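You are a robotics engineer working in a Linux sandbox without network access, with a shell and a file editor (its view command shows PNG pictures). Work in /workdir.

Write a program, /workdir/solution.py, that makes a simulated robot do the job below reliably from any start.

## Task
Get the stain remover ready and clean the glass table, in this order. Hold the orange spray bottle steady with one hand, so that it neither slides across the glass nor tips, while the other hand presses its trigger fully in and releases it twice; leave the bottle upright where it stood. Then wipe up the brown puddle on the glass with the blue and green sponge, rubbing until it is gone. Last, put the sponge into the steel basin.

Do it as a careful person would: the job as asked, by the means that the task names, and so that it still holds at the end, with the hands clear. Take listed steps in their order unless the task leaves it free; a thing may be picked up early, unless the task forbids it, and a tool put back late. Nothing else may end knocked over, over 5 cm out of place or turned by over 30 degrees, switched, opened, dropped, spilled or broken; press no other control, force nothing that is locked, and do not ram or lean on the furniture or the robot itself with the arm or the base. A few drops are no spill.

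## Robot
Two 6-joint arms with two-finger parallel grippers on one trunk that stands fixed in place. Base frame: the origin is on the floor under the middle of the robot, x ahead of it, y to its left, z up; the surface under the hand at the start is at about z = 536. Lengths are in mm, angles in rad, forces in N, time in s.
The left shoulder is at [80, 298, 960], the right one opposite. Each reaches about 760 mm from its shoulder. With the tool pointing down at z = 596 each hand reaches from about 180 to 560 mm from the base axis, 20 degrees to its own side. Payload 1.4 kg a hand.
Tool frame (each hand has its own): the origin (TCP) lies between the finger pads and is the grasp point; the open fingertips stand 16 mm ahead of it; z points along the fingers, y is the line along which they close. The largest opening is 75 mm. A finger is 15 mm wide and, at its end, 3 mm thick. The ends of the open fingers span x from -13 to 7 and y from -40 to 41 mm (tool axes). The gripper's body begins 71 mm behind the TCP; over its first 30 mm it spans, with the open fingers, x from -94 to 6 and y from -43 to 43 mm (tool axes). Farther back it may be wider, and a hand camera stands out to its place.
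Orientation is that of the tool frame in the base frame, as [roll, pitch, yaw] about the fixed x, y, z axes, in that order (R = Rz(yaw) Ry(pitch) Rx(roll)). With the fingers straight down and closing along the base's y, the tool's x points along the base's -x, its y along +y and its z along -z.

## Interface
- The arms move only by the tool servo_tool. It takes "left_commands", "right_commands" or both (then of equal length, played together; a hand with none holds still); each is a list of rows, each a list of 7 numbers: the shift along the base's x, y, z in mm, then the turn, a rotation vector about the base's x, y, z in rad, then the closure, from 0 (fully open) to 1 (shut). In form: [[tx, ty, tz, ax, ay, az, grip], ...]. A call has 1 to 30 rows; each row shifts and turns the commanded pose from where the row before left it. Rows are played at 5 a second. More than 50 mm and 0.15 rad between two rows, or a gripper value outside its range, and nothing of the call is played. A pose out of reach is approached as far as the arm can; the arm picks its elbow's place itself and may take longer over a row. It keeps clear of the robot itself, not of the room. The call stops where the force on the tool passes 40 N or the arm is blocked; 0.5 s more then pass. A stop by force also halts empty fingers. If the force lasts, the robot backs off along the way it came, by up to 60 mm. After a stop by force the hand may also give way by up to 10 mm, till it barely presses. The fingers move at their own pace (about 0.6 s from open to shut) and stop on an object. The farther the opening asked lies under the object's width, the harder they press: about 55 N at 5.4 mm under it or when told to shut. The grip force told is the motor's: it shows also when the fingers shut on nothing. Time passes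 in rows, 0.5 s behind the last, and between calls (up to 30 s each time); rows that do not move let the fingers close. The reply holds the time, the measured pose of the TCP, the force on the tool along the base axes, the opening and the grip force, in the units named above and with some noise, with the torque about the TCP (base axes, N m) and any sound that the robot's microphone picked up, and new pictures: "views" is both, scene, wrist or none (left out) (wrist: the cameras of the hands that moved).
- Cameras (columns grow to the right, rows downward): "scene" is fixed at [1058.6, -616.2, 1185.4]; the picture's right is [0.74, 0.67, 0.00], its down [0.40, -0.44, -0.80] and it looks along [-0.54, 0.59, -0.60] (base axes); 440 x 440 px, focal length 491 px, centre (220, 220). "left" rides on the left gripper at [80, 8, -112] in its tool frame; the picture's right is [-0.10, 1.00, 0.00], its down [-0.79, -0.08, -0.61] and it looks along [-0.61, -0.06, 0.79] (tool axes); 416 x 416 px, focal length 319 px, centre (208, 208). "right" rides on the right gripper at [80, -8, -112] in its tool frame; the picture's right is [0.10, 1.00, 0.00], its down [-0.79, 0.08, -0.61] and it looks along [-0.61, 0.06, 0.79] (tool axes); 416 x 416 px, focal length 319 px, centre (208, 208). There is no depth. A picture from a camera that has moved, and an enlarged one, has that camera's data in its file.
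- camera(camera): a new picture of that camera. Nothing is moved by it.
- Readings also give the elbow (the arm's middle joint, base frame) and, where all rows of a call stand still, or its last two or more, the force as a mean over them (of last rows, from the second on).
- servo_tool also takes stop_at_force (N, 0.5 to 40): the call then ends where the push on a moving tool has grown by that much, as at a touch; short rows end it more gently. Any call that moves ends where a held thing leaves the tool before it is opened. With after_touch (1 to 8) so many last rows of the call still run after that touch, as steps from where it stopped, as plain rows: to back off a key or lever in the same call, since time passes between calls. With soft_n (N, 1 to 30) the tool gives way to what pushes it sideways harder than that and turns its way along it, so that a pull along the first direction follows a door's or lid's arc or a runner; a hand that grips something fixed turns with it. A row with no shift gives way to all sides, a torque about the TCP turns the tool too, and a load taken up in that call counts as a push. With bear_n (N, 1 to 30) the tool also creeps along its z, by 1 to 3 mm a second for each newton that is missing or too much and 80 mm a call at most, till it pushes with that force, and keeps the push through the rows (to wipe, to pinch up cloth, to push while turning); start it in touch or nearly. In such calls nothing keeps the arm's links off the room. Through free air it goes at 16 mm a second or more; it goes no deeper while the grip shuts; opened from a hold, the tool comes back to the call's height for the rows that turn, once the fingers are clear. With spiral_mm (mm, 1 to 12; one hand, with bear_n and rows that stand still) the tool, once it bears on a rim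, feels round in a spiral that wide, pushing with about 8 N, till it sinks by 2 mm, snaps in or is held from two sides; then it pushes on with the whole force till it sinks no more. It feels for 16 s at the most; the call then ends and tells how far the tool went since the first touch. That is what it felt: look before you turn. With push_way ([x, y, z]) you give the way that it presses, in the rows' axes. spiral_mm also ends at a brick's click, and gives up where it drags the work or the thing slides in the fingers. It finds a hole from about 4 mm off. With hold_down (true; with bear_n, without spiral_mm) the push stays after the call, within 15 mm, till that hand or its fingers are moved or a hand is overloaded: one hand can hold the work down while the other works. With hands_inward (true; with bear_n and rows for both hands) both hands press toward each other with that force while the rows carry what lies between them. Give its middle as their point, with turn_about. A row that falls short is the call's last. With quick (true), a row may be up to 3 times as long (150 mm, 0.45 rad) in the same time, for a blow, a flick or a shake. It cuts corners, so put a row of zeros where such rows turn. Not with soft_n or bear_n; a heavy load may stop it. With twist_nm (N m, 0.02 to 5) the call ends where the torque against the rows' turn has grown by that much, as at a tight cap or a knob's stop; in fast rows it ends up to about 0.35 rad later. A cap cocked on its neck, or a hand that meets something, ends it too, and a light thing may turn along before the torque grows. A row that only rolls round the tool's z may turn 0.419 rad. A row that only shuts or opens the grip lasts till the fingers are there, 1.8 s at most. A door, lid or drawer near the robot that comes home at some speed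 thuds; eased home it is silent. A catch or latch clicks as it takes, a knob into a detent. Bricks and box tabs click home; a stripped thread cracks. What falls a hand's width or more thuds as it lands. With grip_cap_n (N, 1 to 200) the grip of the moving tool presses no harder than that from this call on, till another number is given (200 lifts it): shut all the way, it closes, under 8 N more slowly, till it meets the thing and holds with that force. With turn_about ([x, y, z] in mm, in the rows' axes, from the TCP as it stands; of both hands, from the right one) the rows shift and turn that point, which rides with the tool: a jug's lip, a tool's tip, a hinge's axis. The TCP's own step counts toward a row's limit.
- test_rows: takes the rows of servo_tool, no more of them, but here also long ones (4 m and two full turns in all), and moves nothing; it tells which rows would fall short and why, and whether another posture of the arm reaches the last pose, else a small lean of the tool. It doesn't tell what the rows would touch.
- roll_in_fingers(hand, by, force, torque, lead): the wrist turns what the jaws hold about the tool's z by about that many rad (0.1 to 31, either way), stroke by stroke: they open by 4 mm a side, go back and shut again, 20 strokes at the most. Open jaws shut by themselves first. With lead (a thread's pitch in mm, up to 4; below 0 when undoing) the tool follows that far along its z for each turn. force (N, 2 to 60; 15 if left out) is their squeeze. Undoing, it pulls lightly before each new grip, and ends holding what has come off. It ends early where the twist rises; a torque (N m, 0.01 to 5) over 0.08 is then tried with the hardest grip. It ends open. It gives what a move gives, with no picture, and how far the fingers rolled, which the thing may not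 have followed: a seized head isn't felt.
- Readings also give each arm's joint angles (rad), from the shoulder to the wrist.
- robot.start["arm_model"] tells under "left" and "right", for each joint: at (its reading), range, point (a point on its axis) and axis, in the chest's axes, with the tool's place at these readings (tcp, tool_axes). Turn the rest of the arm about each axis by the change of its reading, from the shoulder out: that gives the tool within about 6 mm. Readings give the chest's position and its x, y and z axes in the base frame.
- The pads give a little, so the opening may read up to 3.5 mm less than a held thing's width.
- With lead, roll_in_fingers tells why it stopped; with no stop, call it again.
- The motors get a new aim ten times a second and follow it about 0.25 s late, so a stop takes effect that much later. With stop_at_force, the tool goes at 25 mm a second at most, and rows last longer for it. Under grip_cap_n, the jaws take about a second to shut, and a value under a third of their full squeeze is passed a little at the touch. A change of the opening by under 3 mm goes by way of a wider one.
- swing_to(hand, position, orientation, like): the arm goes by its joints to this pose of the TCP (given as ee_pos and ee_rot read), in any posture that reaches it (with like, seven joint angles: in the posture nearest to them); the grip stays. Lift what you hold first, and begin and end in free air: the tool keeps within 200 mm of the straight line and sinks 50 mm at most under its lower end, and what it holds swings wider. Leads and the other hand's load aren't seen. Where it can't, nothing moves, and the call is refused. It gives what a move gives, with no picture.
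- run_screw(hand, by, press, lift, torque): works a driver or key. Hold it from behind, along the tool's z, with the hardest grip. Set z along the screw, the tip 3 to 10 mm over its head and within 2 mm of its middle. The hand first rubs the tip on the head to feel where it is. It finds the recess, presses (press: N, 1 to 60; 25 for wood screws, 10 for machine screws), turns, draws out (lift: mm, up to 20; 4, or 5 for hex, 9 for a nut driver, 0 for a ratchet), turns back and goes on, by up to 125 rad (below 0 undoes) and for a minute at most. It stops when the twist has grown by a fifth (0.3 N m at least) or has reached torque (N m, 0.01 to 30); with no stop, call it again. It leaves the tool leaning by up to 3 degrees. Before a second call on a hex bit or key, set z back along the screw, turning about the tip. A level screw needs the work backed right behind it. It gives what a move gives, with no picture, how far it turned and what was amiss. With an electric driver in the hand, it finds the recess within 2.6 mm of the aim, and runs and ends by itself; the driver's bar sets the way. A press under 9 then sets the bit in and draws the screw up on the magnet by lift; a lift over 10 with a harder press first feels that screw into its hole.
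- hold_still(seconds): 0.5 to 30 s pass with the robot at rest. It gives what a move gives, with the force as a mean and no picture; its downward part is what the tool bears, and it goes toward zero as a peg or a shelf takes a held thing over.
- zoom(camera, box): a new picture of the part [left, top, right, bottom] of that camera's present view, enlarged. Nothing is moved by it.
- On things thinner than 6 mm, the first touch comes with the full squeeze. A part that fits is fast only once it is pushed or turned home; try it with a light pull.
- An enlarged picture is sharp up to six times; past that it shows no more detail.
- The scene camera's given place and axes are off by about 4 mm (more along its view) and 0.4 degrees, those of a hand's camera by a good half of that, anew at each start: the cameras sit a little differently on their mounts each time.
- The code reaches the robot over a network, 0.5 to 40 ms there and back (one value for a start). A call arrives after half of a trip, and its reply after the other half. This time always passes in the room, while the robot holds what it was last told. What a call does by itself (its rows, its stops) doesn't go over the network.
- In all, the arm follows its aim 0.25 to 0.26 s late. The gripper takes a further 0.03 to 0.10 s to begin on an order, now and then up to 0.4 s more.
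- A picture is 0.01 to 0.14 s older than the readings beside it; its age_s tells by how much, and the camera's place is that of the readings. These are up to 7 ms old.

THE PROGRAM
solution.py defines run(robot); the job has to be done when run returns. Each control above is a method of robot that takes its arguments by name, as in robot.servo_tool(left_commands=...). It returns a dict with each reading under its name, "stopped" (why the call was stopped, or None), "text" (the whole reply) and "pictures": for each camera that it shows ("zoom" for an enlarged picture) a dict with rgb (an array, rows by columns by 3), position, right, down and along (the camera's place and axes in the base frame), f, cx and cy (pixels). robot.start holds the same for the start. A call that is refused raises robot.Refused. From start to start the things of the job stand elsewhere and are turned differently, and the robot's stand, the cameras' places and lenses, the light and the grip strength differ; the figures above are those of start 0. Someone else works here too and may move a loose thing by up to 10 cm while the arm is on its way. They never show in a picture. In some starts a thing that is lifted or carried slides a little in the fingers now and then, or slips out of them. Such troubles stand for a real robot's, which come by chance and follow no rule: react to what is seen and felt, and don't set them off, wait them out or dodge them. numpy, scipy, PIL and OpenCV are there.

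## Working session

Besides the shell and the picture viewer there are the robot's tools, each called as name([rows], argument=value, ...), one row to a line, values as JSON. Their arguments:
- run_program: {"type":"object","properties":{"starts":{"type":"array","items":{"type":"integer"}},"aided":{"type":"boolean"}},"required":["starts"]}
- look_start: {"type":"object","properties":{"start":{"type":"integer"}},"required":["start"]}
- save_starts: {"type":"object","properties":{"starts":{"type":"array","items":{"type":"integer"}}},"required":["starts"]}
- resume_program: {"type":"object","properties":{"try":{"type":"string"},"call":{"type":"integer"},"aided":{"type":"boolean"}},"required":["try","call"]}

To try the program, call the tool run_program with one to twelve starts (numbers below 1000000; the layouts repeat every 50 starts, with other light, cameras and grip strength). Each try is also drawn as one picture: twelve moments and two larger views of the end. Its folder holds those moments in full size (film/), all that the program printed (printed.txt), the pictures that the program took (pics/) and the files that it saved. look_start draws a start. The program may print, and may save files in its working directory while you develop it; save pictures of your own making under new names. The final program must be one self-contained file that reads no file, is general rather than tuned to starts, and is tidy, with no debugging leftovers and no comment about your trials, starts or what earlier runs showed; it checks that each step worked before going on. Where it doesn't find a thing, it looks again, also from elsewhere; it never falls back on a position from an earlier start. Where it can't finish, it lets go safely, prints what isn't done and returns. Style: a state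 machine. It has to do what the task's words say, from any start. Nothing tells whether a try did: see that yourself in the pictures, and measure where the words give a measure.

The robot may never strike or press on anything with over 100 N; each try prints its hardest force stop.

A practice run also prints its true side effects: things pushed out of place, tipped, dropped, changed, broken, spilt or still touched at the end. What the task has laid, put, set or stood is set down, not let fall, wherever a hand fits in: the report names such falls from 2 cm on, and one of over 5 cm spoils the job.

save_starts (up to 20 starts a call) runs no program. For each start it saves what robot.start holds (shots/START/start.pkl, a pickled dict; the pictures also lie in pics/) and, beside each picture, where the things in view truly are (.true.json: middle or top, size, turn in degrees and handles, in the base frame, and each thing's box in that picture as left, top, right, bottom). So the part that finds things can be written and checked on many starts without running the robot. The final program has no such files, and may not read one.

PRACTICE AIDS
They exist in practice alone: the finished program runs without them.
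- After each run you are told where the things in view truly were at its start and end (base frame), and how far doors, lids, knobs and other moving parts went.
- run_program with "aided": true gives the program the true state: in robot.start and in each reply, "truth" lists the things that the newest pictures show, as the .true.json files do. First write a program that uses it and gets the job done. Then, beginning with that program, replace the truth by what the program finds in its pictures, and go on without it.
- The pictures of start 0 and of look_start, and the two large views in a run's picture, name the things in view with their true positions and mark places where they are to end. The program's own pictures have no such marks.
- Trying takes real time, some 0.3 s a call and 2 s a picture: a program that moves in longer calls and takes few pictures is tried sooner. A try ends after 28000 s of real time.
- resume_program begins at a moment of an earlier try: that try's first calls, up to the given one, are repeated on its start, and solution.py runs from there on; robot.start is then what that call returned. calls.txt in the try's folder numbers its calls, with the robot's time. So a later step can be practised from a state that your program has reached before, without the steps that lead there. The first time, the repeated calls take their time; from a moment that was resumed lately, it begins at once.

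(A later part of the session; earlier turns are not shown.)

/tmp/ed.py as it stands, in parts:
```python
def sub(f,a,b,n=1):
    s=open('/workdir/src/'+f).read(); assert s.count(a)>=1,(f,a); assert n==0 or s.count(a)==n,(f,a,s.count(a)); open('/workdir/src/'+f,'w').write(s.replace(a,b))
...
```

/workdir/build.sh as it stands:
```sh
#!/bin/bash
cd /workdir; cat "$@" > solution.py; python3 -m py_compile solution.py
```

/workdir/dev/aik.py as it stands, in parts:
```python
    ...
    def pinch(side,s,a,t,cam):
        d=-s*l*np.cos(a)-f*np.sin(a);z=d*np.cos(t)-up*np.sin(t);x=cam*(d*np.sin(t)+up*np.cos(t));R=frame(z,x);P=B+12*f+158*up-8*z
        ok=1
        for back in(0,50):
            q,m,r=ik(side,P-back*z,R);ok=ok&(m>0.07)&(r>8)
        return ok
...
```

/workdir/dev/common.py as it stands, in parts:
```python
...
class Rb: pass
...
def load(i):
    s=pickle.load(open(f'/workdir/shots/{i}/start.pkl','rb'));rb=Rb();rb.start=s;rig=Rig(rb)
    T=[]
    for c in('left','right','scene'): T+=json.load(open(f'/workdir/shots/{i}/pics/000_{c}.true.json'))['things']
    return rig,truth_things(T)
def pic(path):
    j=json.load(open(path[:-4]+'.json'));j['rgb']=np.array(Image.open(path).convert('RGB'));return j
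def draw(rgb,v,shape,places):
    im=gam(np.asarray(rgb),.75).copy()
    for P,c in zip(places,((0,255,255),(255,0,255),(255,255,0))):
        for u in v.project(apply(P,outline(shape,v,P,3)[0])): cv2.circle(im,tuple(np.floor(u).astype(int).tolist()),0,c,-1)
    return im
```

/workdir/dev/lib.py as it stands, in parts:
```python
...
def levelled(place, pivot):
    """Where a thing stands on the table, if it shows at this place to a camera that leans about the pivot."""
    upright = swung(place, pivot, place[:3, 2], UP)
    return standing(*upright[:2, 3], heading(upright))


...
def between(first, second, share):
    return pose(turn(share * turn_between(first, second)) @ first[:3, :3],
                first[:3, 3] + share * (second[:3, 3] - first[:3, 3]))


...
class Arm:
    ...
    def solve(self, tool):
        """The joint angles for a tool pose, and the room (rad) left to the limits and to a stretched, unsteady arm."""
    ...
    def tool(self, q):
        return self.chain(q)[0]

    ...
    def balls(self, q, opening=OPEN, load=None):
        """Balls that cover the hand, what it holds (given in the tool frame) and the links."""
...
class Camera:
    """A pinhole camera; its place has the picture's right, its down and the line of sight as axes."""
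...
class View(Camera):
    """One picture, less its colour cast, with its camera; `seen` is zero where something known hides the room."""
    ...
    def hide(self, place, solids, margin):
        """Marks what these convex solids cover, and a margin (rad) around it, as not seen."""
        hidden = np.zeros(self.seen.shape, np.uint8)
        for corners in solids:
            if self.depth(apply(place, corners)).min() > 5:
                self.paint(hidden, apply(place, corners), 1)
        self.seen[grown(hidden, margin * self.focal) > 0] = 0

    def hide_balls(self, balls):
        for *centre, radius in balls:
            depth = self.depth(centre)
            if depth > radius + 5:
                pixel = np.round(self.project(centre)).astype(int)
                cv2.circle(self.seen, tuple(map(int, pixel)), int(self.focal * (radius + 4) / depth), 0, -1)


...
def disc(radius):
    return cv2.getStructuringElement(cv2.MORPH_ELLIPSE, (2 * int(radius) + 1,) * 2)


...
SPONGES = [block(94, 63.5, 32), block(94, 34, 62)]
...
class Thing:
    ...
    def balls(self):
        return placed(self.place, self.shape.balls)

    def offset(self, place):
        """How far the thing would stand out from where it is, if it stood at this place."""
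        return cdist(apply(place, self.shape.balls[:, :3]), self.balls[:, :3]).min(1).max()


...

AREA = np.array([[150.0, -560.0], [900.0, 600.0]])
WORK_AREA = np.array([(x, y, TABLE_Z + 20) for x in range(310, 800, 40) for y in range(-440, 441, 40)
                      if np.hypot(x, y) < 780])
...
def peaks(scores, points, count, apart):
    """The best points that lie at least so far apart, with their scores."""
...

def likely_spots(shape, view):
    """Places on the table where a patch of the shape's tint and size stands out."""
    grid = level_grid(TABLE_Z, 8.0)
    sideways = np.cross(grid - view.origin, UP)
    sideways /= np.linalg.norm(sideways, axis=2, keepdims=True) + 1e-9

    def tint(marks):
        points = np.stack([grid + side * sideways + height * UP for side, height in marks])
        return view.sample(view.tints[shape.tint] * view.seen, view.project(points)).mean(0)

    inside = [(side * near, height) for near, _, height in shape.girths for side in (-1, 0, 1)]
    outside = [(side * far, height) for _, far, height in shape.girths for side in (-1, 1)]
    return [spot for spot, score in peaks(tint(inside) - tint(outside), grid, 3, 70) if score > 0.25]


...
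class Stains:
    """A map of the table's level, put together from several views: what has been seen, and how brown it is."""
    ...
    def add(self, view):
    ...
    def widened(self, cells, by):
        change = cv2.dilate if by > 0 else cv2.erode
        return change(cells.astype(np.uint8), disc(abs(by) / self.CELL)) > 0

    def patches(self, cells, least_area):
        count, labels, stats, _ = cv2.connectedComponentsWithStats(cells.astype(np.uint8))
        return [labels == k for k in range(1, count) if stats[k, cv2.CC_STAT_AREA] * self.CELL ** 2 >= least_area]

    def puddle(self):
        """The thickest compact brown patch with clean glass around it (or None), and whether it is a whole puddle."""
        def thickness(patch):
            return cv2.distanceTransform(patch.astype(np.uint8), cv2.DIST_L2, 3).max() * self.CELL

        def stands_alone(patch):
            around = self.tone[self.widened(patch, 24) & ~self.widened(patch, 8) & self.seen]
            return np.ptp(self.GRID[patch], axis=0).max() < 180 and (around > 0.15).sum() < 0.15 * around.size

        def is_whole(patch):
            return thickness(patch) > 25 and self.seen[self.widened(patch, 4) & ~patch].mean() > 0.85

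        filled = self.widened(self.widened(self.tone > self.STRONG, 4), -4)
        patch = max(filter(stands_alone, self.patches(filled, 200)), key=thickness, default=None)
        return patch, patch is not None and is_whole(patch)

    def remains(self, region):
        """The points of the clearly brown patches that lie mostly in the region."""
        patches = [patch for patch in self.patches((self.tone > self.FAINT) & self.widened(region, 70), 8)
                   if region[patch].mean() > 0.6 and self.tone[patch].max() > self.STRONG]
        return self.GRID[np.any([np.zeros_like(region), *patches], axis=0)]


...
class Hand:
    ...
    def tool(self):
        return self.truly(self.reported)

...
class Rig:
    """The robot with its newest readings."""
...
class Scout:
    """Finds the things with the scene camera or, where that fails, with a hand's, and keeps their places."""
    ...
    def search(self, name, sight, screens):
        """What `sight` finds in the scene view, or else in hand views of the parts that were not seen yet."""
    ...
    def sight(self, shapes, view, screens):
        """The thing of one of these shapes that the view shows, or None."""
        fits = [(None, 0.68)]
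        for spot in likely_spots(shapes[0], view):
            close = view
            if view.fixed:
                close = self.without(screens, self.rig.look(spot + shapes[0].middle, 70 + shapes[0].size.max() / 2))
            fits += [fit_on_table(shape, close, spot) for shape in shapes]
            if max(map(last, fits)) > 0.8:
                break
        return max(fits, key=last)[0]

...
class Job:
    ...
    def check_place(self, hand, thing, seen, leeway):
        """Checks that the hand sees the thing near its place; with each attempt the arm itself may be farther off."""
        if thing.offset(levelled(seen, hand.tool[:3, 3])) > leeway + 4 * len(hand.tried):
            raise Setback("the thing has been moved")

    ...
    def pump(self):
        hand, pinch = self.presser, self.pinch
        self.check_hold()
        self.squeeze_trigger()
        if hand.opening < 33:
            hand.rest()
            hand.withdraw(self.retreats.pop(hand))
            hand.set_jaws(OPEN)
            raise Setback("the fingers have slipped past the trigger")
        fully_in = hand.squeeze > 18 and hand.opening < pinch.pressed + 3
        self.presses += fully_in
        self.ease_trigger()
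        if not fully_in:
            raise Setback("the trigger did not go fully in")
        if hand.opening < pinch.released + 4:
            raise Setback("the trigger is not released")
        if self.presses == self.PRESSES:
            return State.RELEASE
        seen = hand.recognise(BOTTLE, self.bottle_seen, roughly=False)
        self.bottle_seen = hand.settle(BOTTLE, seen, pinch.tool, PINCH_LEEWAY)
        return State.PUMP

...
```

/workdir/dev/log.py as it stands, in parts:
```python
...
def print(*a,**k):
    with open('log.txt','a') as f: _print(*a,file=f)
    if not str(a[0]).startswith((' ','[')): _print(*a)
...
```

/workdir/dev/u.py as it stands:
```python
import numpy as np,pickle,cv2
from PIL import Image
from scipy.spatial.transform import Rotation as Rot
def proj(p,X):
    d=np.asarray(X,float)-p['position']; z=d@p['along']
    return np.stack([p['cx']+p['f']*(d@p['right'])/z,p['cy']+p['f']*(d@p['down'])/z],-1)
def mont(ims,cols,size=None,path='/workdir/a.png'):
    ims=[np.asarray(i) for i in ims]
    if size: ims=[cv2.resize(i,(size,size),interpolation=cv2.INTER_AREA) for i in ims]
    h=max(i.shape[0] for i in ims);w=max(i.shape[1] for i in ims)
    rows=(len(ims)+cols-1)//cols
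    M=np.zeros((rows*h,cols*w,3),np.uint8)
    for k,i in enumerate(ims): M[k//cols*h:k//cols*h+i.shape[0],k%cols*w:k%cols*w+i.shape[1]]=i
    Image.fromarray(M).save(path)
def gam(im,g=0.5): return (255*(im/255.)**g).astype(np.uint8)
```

```bash
cd /workdir; PYTHONPATH=/tmp python3 - <<'E'
from ed import sub, between
sub('40_finding.py','''        return change(cells.astype(np.uint8), disc(abs(by) / self.CELL)) > 0''','''        return change(cells.astype(np.uint8), disc(abs(by) / self.CELL), borderValue=0) > 0''')
between('40_finding.py','''    def puddle(self):''','''    def remains(self, region):''','''    def puddle(self):
        """The compact brown patch amid clean glass that is most like a puddle (or None), and whether it is whole."""
        def stands_alone(patch):
            points, around = self.GRID[patch], self.tone[self.widened(patch, 24) & ~self.widened(patch, 8) & self.seen]
            return (np.ptp(points, axis=0).max() < 180 and cdist([points.mean(0)], WORK_AREA).min() < 90 and
                    (around > 0.15).sum() < 0.15 * around.size)

        def likeness(patch):
            thickness = cv2.distanceTransform(patch.astype(np.uint8), cv2.DIST_L2, 3).max() * self.CELL
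            edge_seen = self.seen[self.widened(patch, 4) & ~patch].mean()
            return thickness > 25 and edge_seen > 0.85, thickness * edge_seen

        filled = self.widened(self.widened(self.tone > self.STRONG, 4), -4)
        patch = max(filter(stands_alone, self.patches(filled, 200)), key=likeness, default=None)
        return patch, patch is not None and likeness(patch)[0]

''')
sub('40_finding.py','''def likely_spots(shape, view):
    """Places on the table where a patch of the shape's tint and size stands out."""''','''def likely_spots(shape, view, shoulders):
    """Places on the table, within an arm's length, where a patch of the shape's tint and size stands out."""''')
sub('40_finding.py','''    return [spot for spot, score in peaks(tint(inside) - tint(outside), grid, 3, 70) if score > 0.25]''','''    near = np.any([np.linalg.norm((grid - shoulder)[..., :2], axis=2) < ARM_LENGTH for shoulder in shoulders], 0)
    return [spot for spot, score in peaks(near * (tint(inside) - tint(outside)), grid, 4, 70) if score > 0.25]''')
sub('40_finding.py','''AREA = np.array([[150.0''','''ARM_LENGTH = 750.0
AREA = np.array([[150.0''')
sub('65_scout.py','likely_spots(shapes[0], view):','likely_spots(shapes[0], view, [hand.arm.root for hand in self.rig.hands]):')
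sub('70_job.py','''        if thing.offset(levelled(seen, hand.tool[:3, 3])) > leeway + 4 * len(hand.tried):''','''        offset = max(thing.offset(levelled(seen, hand.tool[:3, 3])), 0.6 * thing.offset(seen))
        if offset > leeway + 4 * len(hand.tried):''')
sub('70_job.py','hand.opening < pinch.pressed + 3','hand.opening < (pinch.pressed + pinch.released) / 2')
E
awk 'length>120' src/*; cd dev; cat ../src/[0-9]* > lib.py; cat > t_pud2.py <<'E'
from common import *
import glob,re,os,sys
from multiprocessing import Pool
def one(d):
    st=int(d.split('start')[1]);lay=st%50
    try: log=open(d+'/log.txt').read()
    except: return
    m=re.search(r'stains (\d+) \[ *([\d.]+) +([-\d.]+)',log)
    scenes=sorted(glob.glob(d+'/pics/*_scene.png'))
    if not m or len(scenes)<2 or not os.path.exists(f'/workdir/shots/{lay}'): return
    s=pickle.load(open(f'/workdir/shots/{lay}/start.pkl','rb'));_,T=load(lay)
    s['pictures']['scene']=pic(scenes[0]);rb=Rb();rb.start=s;rig=Rig(rb);sc=Scout(rig)
    out=[]
    for hide in(0,1,2):
        v=View(pic(scenes[1]),rig.cast,True)
        for h in rig.hands: v.hide_balls(h.arm.balls(h.arm.solve(sc.parking[h])[0])+[0,0,0,6])
        for t in T.values(): v.hide(t.place,t.shape.solids,0.018)
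        c=np.array([float(m[2]),float(m[3]),536]) if st!=902 else np.array([410,150,536.])
        if hide: v.hide_balls([[*(c+(0,50*(2-hide),0)),60 if hide==1 else 70]])
        S=Stains();S.add(v);p,w=S.puddle()
        out.append(None if p is None else (round(float(np.linalg.norm(S.GRID[p].mean(0)-c))),bool(w),int(p.sum()*4)))
    return d[14:],out
with Pool(8) as P:
    R=[r for r in P.map(one,sorted(glob.glob('/workdir/runs/0[6-8][0-9]_start*'))) if r]
print(len(R))
for d,o in R:
    if not(o[0] and o[0][0]<8 and o[0][1]) or not(o[1] and o[1][0]<60) or o[2]: print(d,o)
E
nproc; time python3 t_pud2.py
```

```text
2
6
080_start902 [(42, True, 6360), (58, False, 3236), (79, False, 540)]
080_start909 [(385, False, 268), (385, False, 268), (385, False, 268)]
080_start923 [(1, True, 5732), (29, False, 1664), (396, False, 420)]
080_start928 [(1, True, 5776), None, None]
real	0m2.632s
user	0m2.551s
sys	0m0.379s
```

```bash
cd /workdir; ls runs/079_start805 | head -8; ls runs/079_start805/pics runs/079_start805/film| head -30; ls shots | wc -l; df -h . | tail -1; for d in runs/*; do n=$(ls $d/pics 2>/dev/null | wc -l); [ $n -gt 6 ] && echo -n "$d:$n "; done
```

```text
calls.txt
film.png
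log.txt
moves.txt
printed.txt
see_017.pkl
see_022.pkl
see_025.pkl
110
/dev/vda        252G  7.7G   74G  10% /
runs/080_start902:418 runs/080_start904:222 runs/080_start909:248 runs/080_start917:278 runs/080_start923:298 runs/080_start928:388 ls: cannot access 'runs/079_start805/pics': No such file or directory
ls: cannot access 'runs/079_start805/film': No such file or directory
```

```bash
cd /workdir; grep -A8 "find_puddle" runs/080_start909/log.txt | cut -c1-150; echo; for f in runs/07[5-9]*/log.txt; do n=$(awk '/find_puddle/{f=1} f&&/lookout/{n++} f&&/stains/{print n+0; exit}' $f); echo -n "$(basename $(dirname $f)):$n "; done; cd dev; cat > t_pud2.py <<'E'
from common import *
import glob,re,os,sys
from multiprocessing import Pool
def one(i):
    rig,T=load(i);sc=Scout(rig);s=rig.robot.start
    out=[]
    for parked in(0,1):
        v=View(s['pictures']['scene'],rig.cast,True)
        for h in rig.hands:
            v.hide_balls(h.balls()+[0,0,0,6])
            if parked: v.hide_balls(h.arm.balls(h.arm.solve(sc.parking[h])[0])+[0,0,0,6])
        for t in T.values(): v.hide(t.place,t.shape.solids,0.018)
        S=Stains();S.add(v);p,w=S.puddle()
        th=None if p is None else cv2.distanceTransform(p.astype(np.uint8), cv2.DIST_L2, 3).max()*2
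        out.append(None if p is None else (S.GRID[p].mean(0)[:2].round().tolist(),bool(w),int(p.sum()*4),round(float(th)),round(np.linalg.norm(S.GRID[p].mean(0)-T['bottle'].place[:3,3])) if 'bottle' in T else 0))
    return i,out
with Pool(2) as P:
    R=P.map(one,sorted(map(int,os.listdir('../shots')),key=lambda i:(i%50,i)))
for d,o in R:
    if not(o[1] and o[1][1] and 330<o[1][0][0]<470): print(d,o)
print(len(R),sorted(o[1][4] for d,o in R if o[1] and o[1][1]))
E
time python3 t_pud2.py
```

```text
[135] t=124 find_puddle
     lookout for 5843 points
     [140] see left orange [0.91, 0.91] c0.90 d[ 13.5   0.8 -16. ] r[ 1.4 -0.1  1.8] rel[  1.6 -67.6 313.8] sh[ 13.1   5.9 -21.2] tw[3.3 3.7 0.3]
     lookout for 892 points
     [146] see left orange [0.83, 0.84] c0.74 d[ 0.8  6.9 -5. ] r[ 1.5 -0.3 -0.5] rel[ -78.3 -214.   299.3] sh[ 0.9 10.9 -6. ] tw[ 1.9  3.7 -1.5]
     lookout for 3658 points
     [152] see right orange [0.84, 0.84] c0.81 d[-8.2 -5.8  2.7] r[-1.2  1.4  2.7] rel[215.3 -98.2 289.1] sh[-10.1  -4.4   6.7] tw[ 1.7 -3.4 -0.5]
    stains 6972 [374.2 123.2 536. ]
[155] t=147 pick

075_start11:0 075_start506:0 075_start521:0 075_start524:0 075_start525:0 075_start527: 075_start550:0 075_start575:0 075_start577:0 075_start625:0 077_start524:0 077_start525:0 077_start527:0 077_start700:1 077_start712:1 077_start720:1 077_start721:0 077_start722:1 077_start724:0 077_start725:0 077_start727:0 077_start729:0 078_start801:0 078_start802:0 078_start803:1 078_start804:0 078_start805:0 078_start807:1 078_start808:0 078_start809:0 078_start810:1 078_start813:0 078_start817:0 078_start824:0 079_start805:0 079_start806:0 079_start811:0 079_start814:0 079_start815:0 079_start816:1 079_start818:0 079_start819:0 079_start823:1 079_start826:1 079_start828:0 079_start855:0 600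 [([416.0, 152.0], False, 5496, 32, 151), ([416.0, 152.0], False, 5496, 32, 151)]
650 [([405.0, 167.0], False, 5616, 38, 162), ([405.0, 167.0], False, 5616, 38, 162)]
4 [([373.0, 113.0], False, 4880, 30, 234), ([373.0, 113.0], False, 4880, 30, 234)]
54 [None, None]
654 [([359.0, 115.0], False, 2104, 13, 245), ([359.0, 115.0], False, 2104, 13, 245)]
5 [([408.0, 163.0], False, 4776, 28, 228), ([408.0, 163.0], False, 4776, 28, 228)]
605 [([407.0, 154.0], False, 5336, 32, 221), ([407.0, 154.0], False, 5336, 32, 221)]
6 [([408.0, 173.0], False, 2060, 15, 230), ([408.0, 173.0], False, 2060, 15, 230)]
606 [([404.0, 171.0], False, 4004, 24, 231), ([404.0, 171.0], False, 4004, 24, 231)]
659 [([381.0, 143.0], False, 2296, 17, 241), ([381.0, 143.0], False, 2296, 17, 241)]
10 [None, None]
610 [([376.0, 123.0], False, 3868, 25, 123), ([376.0, 123.0], False, 3868, 25, 123)]
660 [([338.0, 122.0], False, 2164, 16, 148), ([338.0, 122.0], False, 2164, 16, 148)]
611 [([369.0, 116.0], False, 5900, 38, 152), ([369.0, 116.0], False, 5900, 38, 152)]
12 [([360.0, 115.0], False, 1860, 14, 193), ([360.0, 115.0], False, 1860, 14, 193)]
62 [([377.0, 90.0], False, 3360, 23, 168), ([377.0, 90.0], False, 3360, 23, 168)]
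612 [([376.0, 115.0], False, 5956, 37, 179), ([376.0, 115.0], False, 5956, 37, 179)]
662 [([369.0, 118.0], False, 5464, 36, 187), ([369.0, 118.0], False, 5464, 36, 187)]
665 [([348.0, 142.0], False, 628, 8, 171), ([348.0, 142.0], False, 628, 8, 171)]
16 [None, None]
616 [([807.0, 61.0], False, 480, 7, 216), ([807.0, 61.0], False, 480, 7, 216)]
17 [None, None]
617 [([435.0, 166.0], False, 1220, 12, 196), ([435.0, 166.0], False, 1220, 12, 196)]
667 [([413.0, 158.0], False, 5460, 32, 202), ([413.0, 158.0], False, 5460, 32, 202)]
68 [([363.0, 125.0], False, 4740, 34, 176), ([363.0, 125.0], False, 4740, 34, 176)]
618 [([366.0, 119.0], False, 3396, 19, 170), ([366.0, 119.0], False, 3396, 19, 170)]
668 [([381.0, 116.0], False, 4568, 30, 160), ([381.0, 116.0], False, 4568, 30, 160)]
619 [([411.0, 95.0], False, 2164, 14, 228), ([411.0, 95.0], False, 2164, 14, 228)]
620 [([406.0, 145.0], False, 5412, 33, 189), ([406.0, 145.0], False, 5412, 33, 189)]
72 [([371.0, 107.0], False, 4120, 26, 196), ([371.0, 107.0], False, 4120, 26, 196)]
73 [([377.0, 143.0], False, 2048, 17, 173), ([377.0, 143.0], False, 2048, 17, 173)]
623 [([372.0, 154.0], False, 732, 10, 184), ([372.0, 154.0], False, 732, 10, 184)]
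24 [([410.0, 94.0], False, 5480, 34, 224), ([410.0, 94.0], False, 5480, 34, 224)]
26 [([366.0, 100.0], False, 1764, 14, 118), ([366.0, 100.0], False, 1764, 14, 118)]
76 [([388.0, 110.0], False, 4628, 31, 94), ([388.0, 110.0], False, 4628, 31, 94)]
626 [([790.0, 270.0], False, 1304, 11, 339), ([790.0, 270.0], False, 1304, 11, 339)]
676 [([391.0, 113.0], False, 4852, 33, 90), ([391.0, 113.0], False, 4852, 33, 90)]
27 [([409.0, 90.0], False, 5008, 32, 188), ([409.0, 90.0], False, 5008, 32, 188)]
28 [([380.0, 202.0], False, 4528, 30, 180), ([380.0, 202.0], False, 4528, 30, 180)]
78 [([363.0, 210.0], False, 2972, 20, 197), ([363.0, 210.0], False, 2972, 20, 197)]
110 [140, 141, 144, 147, 147, 151, 152, 162, 164, 168, 169, 170, 171, 171, 174, 176, 180, 181, 182, 182, 182, 183, 186, 190, 192, 193, 197, 204, 205, 207, 213, 214, 215, 215, 217, 220, 220, 221, 221, 222, 223, 223, 228, 229, 229, 231, 231, 233, 233, 233, 233, 234, 234, 235, 235, 239, 239, 240, 242, 246, 255, 256, 256, 258, 259, 259, 260, 262, 271, 273]
real	0m16.266s
user	0m23.702s
sys	0m1.215s
```

```bash
cd /workdir; PYTHONPATH=/tmp python3 - <<'E'
from ed import sub, between
sub('40_finding.py','self.patches(filled, 200)','self.patches(filled, 1500)')
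E
awk 'length>120' src/*; ./build.sh src/[0-9]* dev/log.py; rm -rf runs/080_*/pics
```

```text
(no output)
```

run_program(starts=[902,909,928,923,1002,1016,1026,1014,1021,1004,1010,1017])

```text
start 902: the program ran to its end; ended at 205 s after 160 calls; force stops 0; side effects: none; picture: runs/081_start902/film.png
truly, at the start (base frame, mm): small spray bottle middle [602.0, 59.0, 648.0], turned 176.0 degrees; small spray bottle trigger middle [633.0, 57.0, 716.0], turned to -0.0 degrees (shut 0.0, open 20.0); sponge middle [578.0, 272.0, 552.0]; steel basin middle [570.0, -215.0, 575.0], turned 32.0 degrees
truly, at the end (base frame, mm): small spray bottle middle [602.0, 61.0, 648.0], turned 176.0 degrees; small spray bottle trigger middle [633.0, 58.0, 716.0], turned to -0.0 degrees (shut 0.0, open 20.0); sponge middle [554.0, -216.0, 556.0]; steel basin middle [570.0, -215.0, 575.0], turned 32.0 degrees
truly, parts that move: small spray bottle trigger turns from 0 (shut) to 20 (open) degrees: -0 at the start, -0 to 20 on the way, -0 at the end
The job is done.

start 909: the program ran to its end; ended at 220 s after 170 calls; force stops 0; side effects: none; picture: runs/081_start909/film.png
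truly, at the start (base frame, mm): small spray bottle middle [597.0, 39.0, 648.0], turned 55.0 degrees; small spray bottle trigger middle [579.0, 14.0, 716.0], turned to -0.0 degrees (shut 0.0, open 20.0); sponge middle [482.0, 255.0, 552.0]; steel basin middle [467.0, -302.0, 575.0], turned -13.0 degrees
truly, at the end (base frame, mm): small spray bottle middle [597.0, 42.0, 648.0], turned 54.0 degrees; small spray bottle trigger middle [579.0, 17.0, 716.0], turned to -0.0 degrees (shut 0.0, open 20.0); sponge middle [476.0, -308.0, 556.0]; steel basin middle [467.0, -302.0, 575.0], turned -13.0 degrees
truly, parts that move: small spray bottle trigger turns from 0 (shut) to 20 (open) degrees: -0 at the start, -0 to 20 on the way, -0 at the end
The job is done.

start 928: the program ran to its end; ended at 227 s after 188 calls; force stops 0; side effects: none; picture: runs/081_start928/film.png
truly, at the start (base frame, mm): small spray bottle middle [554.0, 195.0, 648.0], turned -54.0 degrees; small spray bottle trigger middle [536.0, 219.0, 716.0], turned to -0.0 degrees (shut 0.0, open 20.0); sponge middle [573.0, 323.0, 552.0]; steel basin middle [551.0, -225.0, 575.0], turned 146.0 degrees
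truly, at the end (base frame, mm): small spray bottle middle [552.0, 194.0, 648.0], turned -54.0 degrees; small spray bottle trigger middle [534.0, 219.0, 716.0], turned to -0.0 degrees (shut 0.0, open 20.0); sponge middle [538.0, -233.0, 556.0]; steel basin middle [551.0, -225.0, 575.0], turned 146.0 degrees
truly, parts that move: small spray bottle trigger turns from 0 (shut) to 20 (open) degrees: -0 at the start, -0 to 20 on the way, -0 at the end
The job is done.

start 923: the program ran to its end; ended at 307 s after 261 calls; force stops 0; side effects: none; picture: runs/081_start923/film.png
truly, at the start (base frame, mm): small spray bottle middle [517.0, 49.0, 648.0], turned -90.0 degrees; small spray bottle trigger middle [517.0, 79.0, 716.0], turned to -0.0 degrees (shut 0.0, open 20.0); sponge middle [414.0, 334.0, 552.0]; steel basin middle [578.0, -229.0, 575.0], turned 128.0 degrees
truly, at the end (base frame, mm): small spray bottle middle [517.0, 49.0, 648.0], turned -90.0 degrees; small spray bottle trigger middle [517.0, 79.0, 716.0], turned to -0.0 degrees (shut 0.0, open 20.0); sponge middle [404.0, -17.0, 552.0]; steel basin middle [578.0, -229.0, 575.0], turned 128.0 degrees
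truly, parts that move: small spray bottle trigger turns from 0 (shut) to 20 (open) degrees: -0 at the start, -0 to 20 on the way, -0 at the end
Setback while picking up the sponge: the right hand does not see the blue-green thing where it was
Setback while picking up the sponge: the right hand does not see the blue-green thing where it was
Setback while picking up the sponge: the right hand does not see the blue-green thing where it was
Setback while picking up the sponge: the right hand does not see the blue-green thing where it was
Setback while picking up the sponge: the right hand does not see the blue-green thing where it was
Not done: the sponge is not in the basin.

start 1002: the program ran to its end; ended at 214 s after 171 calls; force stops 0; side effects: none; picture: runs/081_start1002/film.png
truly, at the start (base frame, mm): small spray bottle middle [602.0, 59.0, 648.0], turned 176.0 degrees; small spray bottle trigger middle [633.0, 57.0, 716.0], turned to -0.0 degrees (shut 0.0, open 20.0); sponge middle [578.0, 272.0, 552.0]; steel basin middle [570.0, -215.0, 575.0], turned 32.0 degrees
truly, at the end (base frame, mm): small spray bottle middle [602.0, 61.0, 648.0], turned 177.0 degrees; small spray bottle trigger middle [632.0, 59.0, 716.0], turned to -0.0 degrees (shut 0.0, open 20.0); sponge middle [562.0, -205.0, 556.0]; steel basin middle [570.0, -215.0, 575.0], turned 32.0 degrees
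truly, parts that move: small spray bottle trigger turns from 0 (shut) to 20 (open) degrees: -0 at the start, -0 to 20 on the way, -0 at the end
The job is done.

start 1016: the program ran to its end; ended at 229 s after 180 calls; force stops 0; side effects: none; picture: runs/081_start1016/film.png
truly, at the start (base frame, mm): small spray bottle middle [593.0, 28.0, 648.0], turned 96.0 degrees; small spray bottle trigger middle [596.0, -3.0, 716.0], turned to -0.0 degrees (shut 0.0, open 20.0); sponge middle [348.0, 298.0, 552.0]; steel basin middle [628.0, -245.0, 575.0], turned 61.0 degrees
truly, at the end (base frame, mm): small spray bottle middle [589.0, 27.0, 648.0], turned 94.0 degrees; small spray bottle trigger middle [592.0, -4.0, 716.0], turned to -0.0 degrees (shut 0.0, open 20.0); sponge middle [610.0, -228.0, 556.0]; steel basin middle [628.0, -245.0, 575.0], turned 61.0 degrees
truly, parts that move: small spray bottle trigger turns from 0 (shut) to 20 (open) degrees: -0 at the start, -0 to 20 on the way, -0 at the end
The job is done.

start 1026: the program ran to its end; ended at 218 s after 165 calls; force stops 0; side effects: none; picture: runs/081_start1026/film.png
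truly, at the start (base frame, mm): small spray bottle middle [475.0, 150.0, 648.0], turned 129.0 degrees; small spray bottle trigger middle [494.0, 127.0, 716.0], turned to -0.0 degrees (shut 0.0, open 20.0); sponge middle [443.0, 357.0, 552.0]; steel basin middle [629.0, -226.0, 575.0], turned 16.0 degrees
truly, at the end (base frame, mm): small spray bottle middle [476.0, 149.0, 648.0], turned 129.0 degrees; small spray bottle trigger middle [495.0, 125.0, 716.0], turned to -0.0 degrees (shut 0.0, open 20.0); sponge middle [611.0, -215.0, 556.0]; steel basin middle [629.0, -226.0, 575.0], turned 16.0 degrees
truly, parts that move: small spray bottle trigger turns from 0 (shut) to 20 (open) degrees: -0 at the start, -0 to 20 on the way, -0 at the end
The job is done.

start 1014: the program ran to its end; ended at 248 s after 198 calls; force stops 0; side effects: none; picture: runs/081_start1014/film.png
truly, at the start (base frame, mm): small spray bottle middle [626.0, -24.0, 648.0], turned -75.0 degrees; small spray bottle trigger middle [618.0, 5.0, 716.0], turned to -0.0 degrees (shut 0.0, open 20.0); sponge middle [619.0, 267.0, 552.0]; steel basin middle [535.0, -338.0, 575.0], turned 114.0 degrees
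truly, at the end (base frame, mm): small spray bottle middle [624.0, -24.0, 648.0], turned -74.0 degrees; small spray bottle trigger middle [616.0, 6.0, 716.0], turned to -0.0 degrees (shut 0.0, open 20.0); sponge middle [599.0, -280.0, 556.0]; steel basin middle [613.0, -288.0, 575.0], turned 115.0 degrees
truly, parts that move: small spray bottle trigger turns from 0 (shut) to 20 (open) degrees: -0 at the start, -0 to 20 on the way, -0 at the end
The job is done.

start 1021: the program ran to its end; ended at 198 s after 161 calls; force stops 0; side effects: none; picture: runs/081_start1021/film.png
truly, at the start (base frame, mm): small spray bottle middle [410.0, -121.0, 648.0], turned 152.0 degrees; small spray bottle trigger middle [437.0, -135.0, 716.0], turned to -0.0 degrees (shut 0.0, open 20.0); sponge middle [626.0, 228.0, 552.0]; steel basin middle [676.0, -208.0, 575.0], turned 2.0 degrees
truly, at the end (base frame, mm): small spray bottle middle [408.0, -117.0, 648.0], turned 153.0 degrees; small spray bottle trigger middle [436.0, -130.0, 716.0], turned to -0.0 degrees (shut 0.0, open 20.0); sponge middle [652.0, -221.0, 556.0]; steel basin middle [676.0, -208.0, 575.0], turned 2.0 degrees
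truly, parts that move: small spray bottle trigger turns from 0 (shut) to 20 (open) degrees: -0 at the start, -0 to 20 on the way, -0 at the end
The job is done.

start 1004: the program ran to its end; ended at 220 s after 164 calls; force stops 0; side effects: none; picture: runs/081_start1004/film.png
truly, at the start (base frame, mm): small spray bottle middle [534.0, -51.0, 648.0], turned 15.0 degrees; small spray bottle trigger middle [505.0, -59.0, 716.0], turned to -0.0 degrees (shut 0.0, open 20.0); sponge middle [492.0, 289.0, 552.0]; steel basin middle [508.0, -353.0, 575.0], turned -135.0 degrees
truly, at the end (base frame, mm): small spray bottle middle [535.0, -51.0, 648.0], turned 15.0 degrees; small spray bottle trigger middle [505.0, -59.0, 716.0], turned to -0.0 degrees (shut 0.0, open 20.0); sponge middle [513.0, -352.0, 556.0]; steel basin middle [508.0, -353.0, 575.0], turned -135.0 degrees
truly, parts that move: small spray bottle trigger turns from 0 (shut) to 20 (open) degrees: -0 at the start, -0 to 20 on the way, -0 at the end
The job is done.

start 1010: the program ran to its end; ended at 211 s after 171 calls; force stops 0; side effects: none; picture: runs/081_start1010/film.png
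truly, at the start (base frame, mm): small spray bottle middle [459.0, 33.0, 648.0], turned -138.0 degrees; small spray bottle trigger middle [482.0, 53.0, 716.0], turned to -0.0 degrees (shut 0.0, open 20.0); sponge middle [560.0, 197.0, 552.0]; steel basin middle [619.0, -243.0, 575.0], turned 119.0 degrees
truly, at the end (base frame, mm): small spray bottle middle [458.0, 33.0, 648.0], turned -137.0 degrees; small spray bottle trigger middle [480.0, 54.0, 716.0], turned to -0.0 degrees (shut 0.0, open 20.0); sponge middle [605.0, -232.0, 556.0]; steel basin middle [619.0, -243.0, 575.0], turned 119.0 degrees
truly, parts that move: small spray bottle trigger turns from 0 (shut) to 20 (open) degrees: -0 at the start, -0 to 20 on the way, -0 at the end
The job is done.

start 1017: the program ran to its end; ended at 231 s after 197 calls; force stops 0; side effects: none; picture: runs/081_start1017/film.png
truly, at the start (base frame, mm): small spray bottle middle [541.0, 5.0, 648.0], turned -124.0 degrees; small spray bottle trigger middle [559.0, 30.0, 716.0], turned to -0.0 degrees (shut 0.0, open 20.0); sponge middle [508.0, 403.0, 552.0]; steel basin middle [632.0, -209.0, 575.0], turned -54.0 degrees
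truly, at the end (base frame, mm): small spray bottle middle [541.0, 5.0, 648.0], turned -124.0 degrees; small spray bottle trigger middle [558.0, 30.0, 716.0], turned to -0.0 degrees (shut 0.0, open 20.0); sponge middle [625.0, -206.0, 556.0]; steel basin middle [632.0, -209.0, 575.0], turned -54.0 degrees
truly, parts that move: small spray bottle trigger turns from 0 (shut) to 20 (open) degrees: -0 at the start, -0 to 20 on the way, -0 at the end
The job is done.
```

```bash
cd /workdir; grep -v "fit orange\|rim " runs/081_start923/log.txt | sed -n '8,130p' | cut -c1-220; ls runs/081_start923/pics | grep "right.png" | tr '\n' ' '; cd dev; python3 - <<'E'
from common import *
import glob
ims=[]
for f in sorted(glob.glob('../runs/081_start923/see_*.pkl'))[-7:]:
    s=pickle.load(open(f,'rb'))
    v=Camera.__new__(View);v.place,v.focal,v.centre=s['place'],s['focal'],s['centre'];v.seen=s['seen'].astype(np.float32);v.size=np.array(v.seen.shape[::-1])
    im=draw(s['colour'],v,SPONGES[0],[s['guess'],s['fit']]);ims.append(im)
ims.append(pic(sorted(glob.glob('../runs/081_start923/pics/*right.png'))[-1])['rgb'])
mont(ims,4)
E
```

```text
     home left [  6.7   0.  214.3] z [-0.34, -0.0, -0.94]  room0.30 gap72
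     [25] see left orange [0.94, 0.95] c0.94 d[ 1.1 -3.8  2.4] r[-1.  -1.1  1.1] rel[ 29.5  -0.9 263.1] sh[-5.8  9.  -1.9] tw[1.  2.4 3.8]
     [30] see left orange [0.95] c0.93 d[-0.5  0.   0.3] r[0.1 0.1 0.2] rel[ 21.3  -1.1 251.4] sh[-5.8  9.  -1.9] tw[1.  2.4 3.8]
     [33] see left orange [0.96] c0.94 d[-1.8 -0.2 -1.1] r[ 0.1  0.  -0.2] rel[  7.7  -2.5 215.4] sh[-5.8  9.  -1.9] tw[1.  2.4 3.8]
     [37] see left orange [0.97] c0.94 d[ 0.3 -0.6  1.1] r[ 0.2 -0.2  0.1] rel[  7.3  -1.2 213.8] sh[-5.8  9.  -1.9] tw[1.  2.4 3.8]
     miss [0.7 1.2 0.3] [-0.2  0.1 -0.1]
    holder left 23.7 49.3
[40] t=40 reach_trigger
     [41] see right orange [0.86, 0.86] c0.76 d[ 1.  -0.3  0.4] r[ 0.  -0.2 -0.1] rel[ 12.6  99.4 109.4] sh[ 16.6 -22.6  -8.9] tw[-9.   0.8  0.3]
     [45] see right orange [0.97, 0.96] c0.93 d[ 1.  -6.8 10.5] r[-0.  -0.7  1. ] rel[ 25.8  62.1 144.7] sh[ 15.5 -22.5  -9. ] tw[-9.   1.   0.4]
     home right [ 15.4   6.1 153.6] z [-0.12, -0.99, -0.07] (-1,  4,  7,  0) m 5.7 room0.29 gap24
     [49] see right orange [0.96, 0.96] c0.93 d[-0.1  0.8  2.3] r[ 0.  -0.1  0.3] rel[ 21.7  60.3 155.8] sh[ 14.8 -14.6 -18.8] tw[-9.   1.8 -0.5]
     [52] see right orange [0.96] c0.93 d[-0.5  0.  -1.4] r[-0.1 -0.1  0. ] rel[ 21.6  45.2 158. ] sh[ 14.8 -14.6 -18.8] tw[-9.   1.8 -0.5]
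     [57] see right orange [0.97] c0.94 d[ 1.  -1.   1.7] r[-0.1 -0.2  0.2] rel[ 18.1  28.6 151.3] sh[ 14.8 -14.6 -18.8] tw[-9.   1.8 -0.5]
     [60] see right orange [0.97] c0.94 d[-0.9 -0.5 -0.8] r[-0.3 -0.2  0.3] rel[ 16.3   4.7 155.5] sh[ 14.8 -14.6 -18.8] tw[-9.   1.8 -0.5]
     [64] see right orange [0.96] c0.95 d[-0.8  0.  -0.8] r[-0.   0.   0.2] rel[ 15.7   5.4 155.1] sh[ 14.8 -14.6 -18.8] tw[-9.   1.8 -0.5]
     miss [-1.6  0.4  0.6] [ 0.3 -0.  -0.3]
[64] t=56 pump
     trigger 51.6 28.9 61.9 51.5 None None
     trigger 75.0 0.1 61.9 51.5 None None
     [68] see right orange [0.96] c0.95 d[-0.3  0.7  0.5] r[ 0.1 -0.1  0.3] rel[ 15.6   6.3 153.4] sh[ 14.8 -14.6 -18.8] tw[-9.   1.8 -0.5]
[68] t=62 pump
     trigger 51.3 29.7 61.9 51.5 None None
     trigger 74.9 0.1 61.9 51.5 None None
[71] t=68 release
   ! refused 72 swing_to was refused: it found no way there; nothing moved
[87] t=89 find_puddle
    stains 6732 [372.9 117.2 536. ]
[89] t=89 pick
     [93] fit blue-green 32 scene [414.1 331.4] 0.99
     [94] see left blue-green [0.98, 0.98] c0.96 d[-8.8 14.3 -0.1] r[ 1.   2.3 -0.4] rel[-74.2  -4.9 127.3] sh[-3.5 12.9 -4.4] tw[1.6 3.5 2.7]
     home left [-5.5  0.  22.4] z [0.34, 0.0, -0.94]  room0.84 gap523
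     [97] see left blue-green [0.98, 0.98] c0.97 d[-1.3  3.2 -1.3] r[0.4 0.2 0.4] rel[-25.7  -2.5  76.4] sh[ 1.5  0.4 -3.9] tw[0.6 1.2 3.1]
     [100] see left blue-green [0.98] c0.97 d[-0.4 -0.2 -0.6] r[ 0.1  0.1 -0.1] rel[-17.7  -0.1  55.6] sh[ 1.5  0.4 -3.9] tw[0.6 1.2 3.1]
     [102] see left blue-green [0.98] c0.96 d[-0.4  0.1 -1.1] r[ 0.3 -0.1 -0. ] rel[-4.7 -1.8 24.5] sh[ 1.5  0.4 -3.9] tw[0.6 1.2 3.1]
     miss [-1.5 -1.8 -1.6] [-0.  -0.1  0.2]
   ! call 105 stopped in row 4 (left hand): the held thing left the tool; the commanded pose is now the measured one
    left 37.4 8.0 shift[ 1.5  0.4 -0.9] twist[-0.2  1.   3.1]
[106] t=113 wipe
     wipe plan 1683 covered 1.0 rows 88
    left 37.5 8.0 shift[ 1.5  0.4 -0.9] twist[-0.2  1.   3.1]
[117] t=141 hand_over
     set down at [400. -35. 552.] tip 0 gap 80
     [129] fit blue-green 32 scene [757.5 308.5] 0.53
     [129] fit blue-green 62 scene [731.5 349.7] 0.58
     [130] fit blue-green 32 scene [786.1 108. ] 0.33
     [130] fit blue-green 62 scene [784.4 119.1] 0.33
     [131] fit blue-green 32 scene [775.7 220.3] 0.49
     [131] fit blue-green 62 scene [788.9 222.6] 0.58
     [132] fit blue-green 32 scene [380.8 -21.4] 0.72
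     [132] fit blue-green 62 scene [369.3 -11.5] 0.52
[132] t=169 inspect
    stains 0 
[133] t=169 pick
     [137] fit blue-green 32 scene [757.5 308.5] 0.52
     [138] fit blue-green 32 scene [786.  108.1] 0.33
     [139] fit blue-green 32 scene [380.8 -21.3] 0.72
     [140] fit blue-green 32 scene [776.9 215.5] 0.39
     [141] see right blue-green [0.43, 0.48] c0.57 d[25.5  7.  11.9] r[ 1.4 -4.6 -3.6] rel[-59.2   4.9 125.7] sh[ 14.8 -14.6 -18.8] tw[-9.   1.8 -0.5]
    left 74.7 0.1 shift[ 1.5  0.4 -0.9] twist[-0.2  1.   3.1]
Setback while picking up the sponge: the right hand does not see the blue-green thing where it was
[147] t=191 survey
     [153] fit blue-green 32 scene [757.9 308.6] 0.50
     [153] fit blue-green 62 scene [731.5 349.5] 0.60
     [154] fit blue-green 32 scene [786.1 108. ] 0.32
     [154] fit blue-green 62 scene [811.8  88.6] 0.33
     [155] fit blue-green 32 scene [777.1 215.6] 0.39
     [155] fit blue-green 62 scene [778.7 213.8] 0.55
     [156] fit blue-green 32 scene [380.9 -21.5] 0.72
     [156] fit blue-green 62 scene [369.2 -11.4] 0.52
[156] t=191 pick
     [160] fit blue-green 32 scene [757.8 308.6] 0.51
     [161] fit blue-green 32 scene [786.2 107.8] 0.32
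     [162] fit blue-green 32 scene [380.9 -21.4] 0.72
     [163] fit blue-green 32 scene [788.1 189.8] 0.41
     [164] see right blue-green [0.43, 0.51] c0.60 d[20.2  1.1 12.1] r[ 0.8 -4.4 -4. ] rel[-95.8   1.4 107.9] sh[ 14.8 -14.6 -18.8] tw[-9.   1.8 -0.5]
    left 74.7 0.1 shift[ 1.5  0.4 -0.9] twist[-0.2  1.   3.1]
Setback while picking up the sponge: the right hand does not see the blue-green thing where it was
[170] t=215 survey
     [176] fit blue-green 32 scene [758.  308.5] 0.50
     [176] fit blue-green 62 scene [731.1 349.8] 0.61
     [177] fit blue-green 32 scene [793.4 116. ] 0.32
     [177] fit blue-green 62 scene [812.9  88.1] 0.34
     [178] fit blue-green 32 scene [776.  220.3] 0.49
     [178] fit blue-green 62 scene [790.6 223.3] 0.60
     [179] fit blue-green 32 scene [786.6 189.1] 0.40
     [179] fit blue-green 62 scene [778.2 213.6] 0.53
     lookout for 20 points
     [182] see left orange [0.91, 0.91] c0.84 d[  5.7 -10.6   6.3] r[-1.4 -1.5 -0.3] rel[127.2 197.5 301.2] sh[ 1.5  0.4 -0.9] tw[-0.2  1.   3.1]
     [185] fit blue-green 32 hand [405.6 -15.9] 0.80
     [185] fit blue-green 62 hand [405.3  21. ] 0.54
[185] t=224 pick
     [189] fit blue-green 32 scene [786.1 108. ] 0.34
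     [190] fit blue-green 32 scene [757.3 308.5] 0.52
     [191] fit blue-green 32 scene [775.9 220.3] 0.50
     [192] fit blue-green 32 scene [380.7 -21.4] 0.72
    left 74.7 0.1 shift[-1.   6.5  1.1] twist[1.3 2.5 3.4]
[192] t=241 pick
     [196] fit blue-green 32 scene [757.5 308.4] 0.53
     [197] fit blue-green 32 scene [786.2 107.8] 0.33
     [198] fit blue-green 32 scene [380.8 -21.3] 0.72
     [199] fit blue-green 32 scene [787.6 189.5] 0.41
     [200] see right blue-green [0.43, 0.52] c0.58 d[27.1  4.6 12.7] r[ 1.3 -5.6 -4.1] rel[-60.    6.5 127.4] sh[ 14.8 -14.6 -18.8] tw[-9.   1.8 -0.5]
    left 74.7 0.2 shift[-1.   6.5  1.1] twist[1.3 2.5 3.4]
Setback while picking up the sponge: the right hand does not see the blue-green thing where it was
[206] t=262 survey
     [212] fit blue-green 32 scene [786.6 107.7] 0.33
     [212] fit blue-green 62 scene [784.3 119.2] 0.34
     [213] fit blue-green 32 scene [775.2 296.1] 0.54
     [213] fit blue-green 62 scene [744.  281.6] 0.47
     [214] fit blue-green 32 scene [380.8 -21.4] 0.72
     [214] fit blue-green 62 scene [369.1 -11.3] 0.52
     [215] fit blue-green 32 scene [776.  220.3] 0.49
     [215] fit blue-green 62 scene [789.2 222.6] 0.59
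[215] t=262 pick
     [219] fit blue-green 32 scene [757.2 308.5] 0.53
     [220] fit blue-green 32 scene [797.  112.7] 0.33
     [221] fit blue-green 32 scene [788.  189.8] 0.41
     [222] fit blue-green 32 scene [775.8 220.3] 0.50
     [223] see right blue-green [0.42, 0.51] c0.60 d[20.1  2.2 11.4] r[ 0.6 -4.1 -3.6] rel[-95.8   3.2 108. ] sh[ 14.8 -14.6 -18.8] tw[-9.   1.8 -0.5]
    left 74.7 0.0 shift[-1.   6.5  1.1] twist[1.3 2.5 3.4]
Setback while picking up the sponge: the right hand does not see the blue-green thing where it was
[229] t=286 survey
000_right.png 019_right.png 046_right.png 051_right.png 055_right.png 058_right.png 064_right.png 067_right.png 072_right.png 077_right.png 163_right.png 187_right.png 225_right.png 249_right.png 272_right.png 
```

View /workdir/a.png

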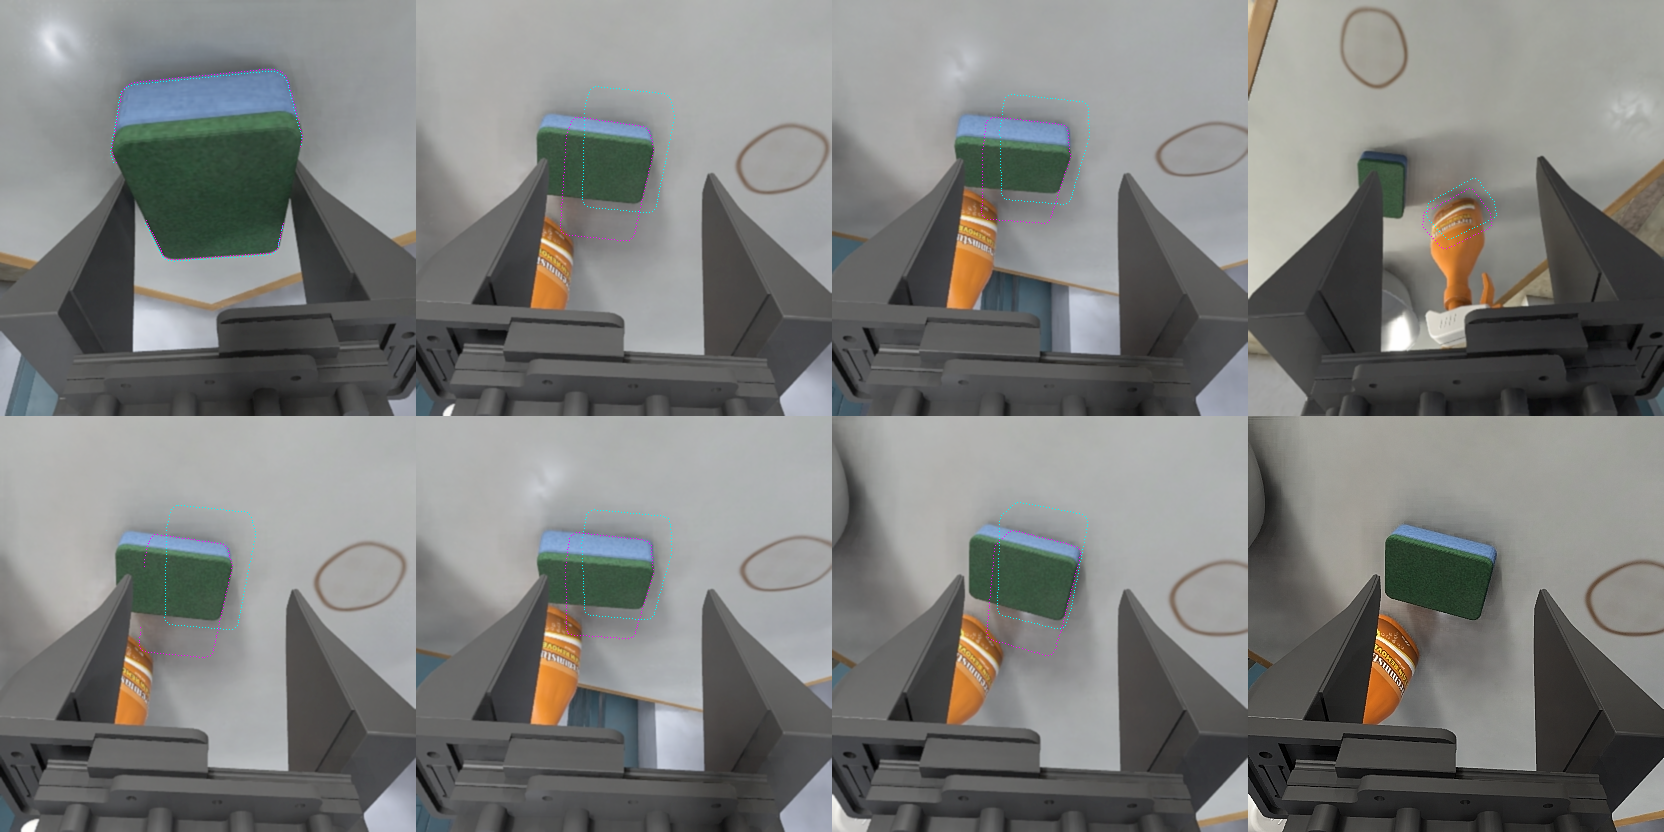

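```bash
cd /workdir; ls runs/081_start923/pics | grep png | sed -n '28,48p' | tr '\n' ' '; cd dev; python3 - <<'E'
from common import *
import glob
F=[f for f in sorted(glob.glob('../runs/081_start923/pics/*.png')) if 145<=int(f.split('/')[-1][:3])<=162]
print(F)
mont([pic(f)['rgb'] for f in F[:6]],3)
E
```

```text
099_scene.png 100_zoom.png 101_scene.png 102_zoom.png 106_scene.png 107_zoom.png 108_left.png 111_left.png 114_left.png 116_left.png 123_scene.png 124_zoom.png 125_zoom.png 149_scene.png 150_zoom.png 151_zoom.png 152_zoom.png 153_zoom.png 154_zoom.png 158_scene.png 159_zoom.png ['../runs/081_start923/pics/149_scene.png', '../runs/081_start923/pics/150_zoom.png', '../runs/081_start923/pics/151_zoom.png', '../runs/081_start923/pics/152_zoom.png', '../runs/081_start923/pics/153_zoom.png', '../runs/081_start923/pics/154_zoom.png', '../runs/081_start923/pics/158_scene.png', '../runs/081_start923/pics/159_zoom.png', '../runs/081_start923/pics/160_zoom.png', '../runs/081_start923/pics/161_zoom.png', '../runs/081_start923/pics/162_zoom.png']
```

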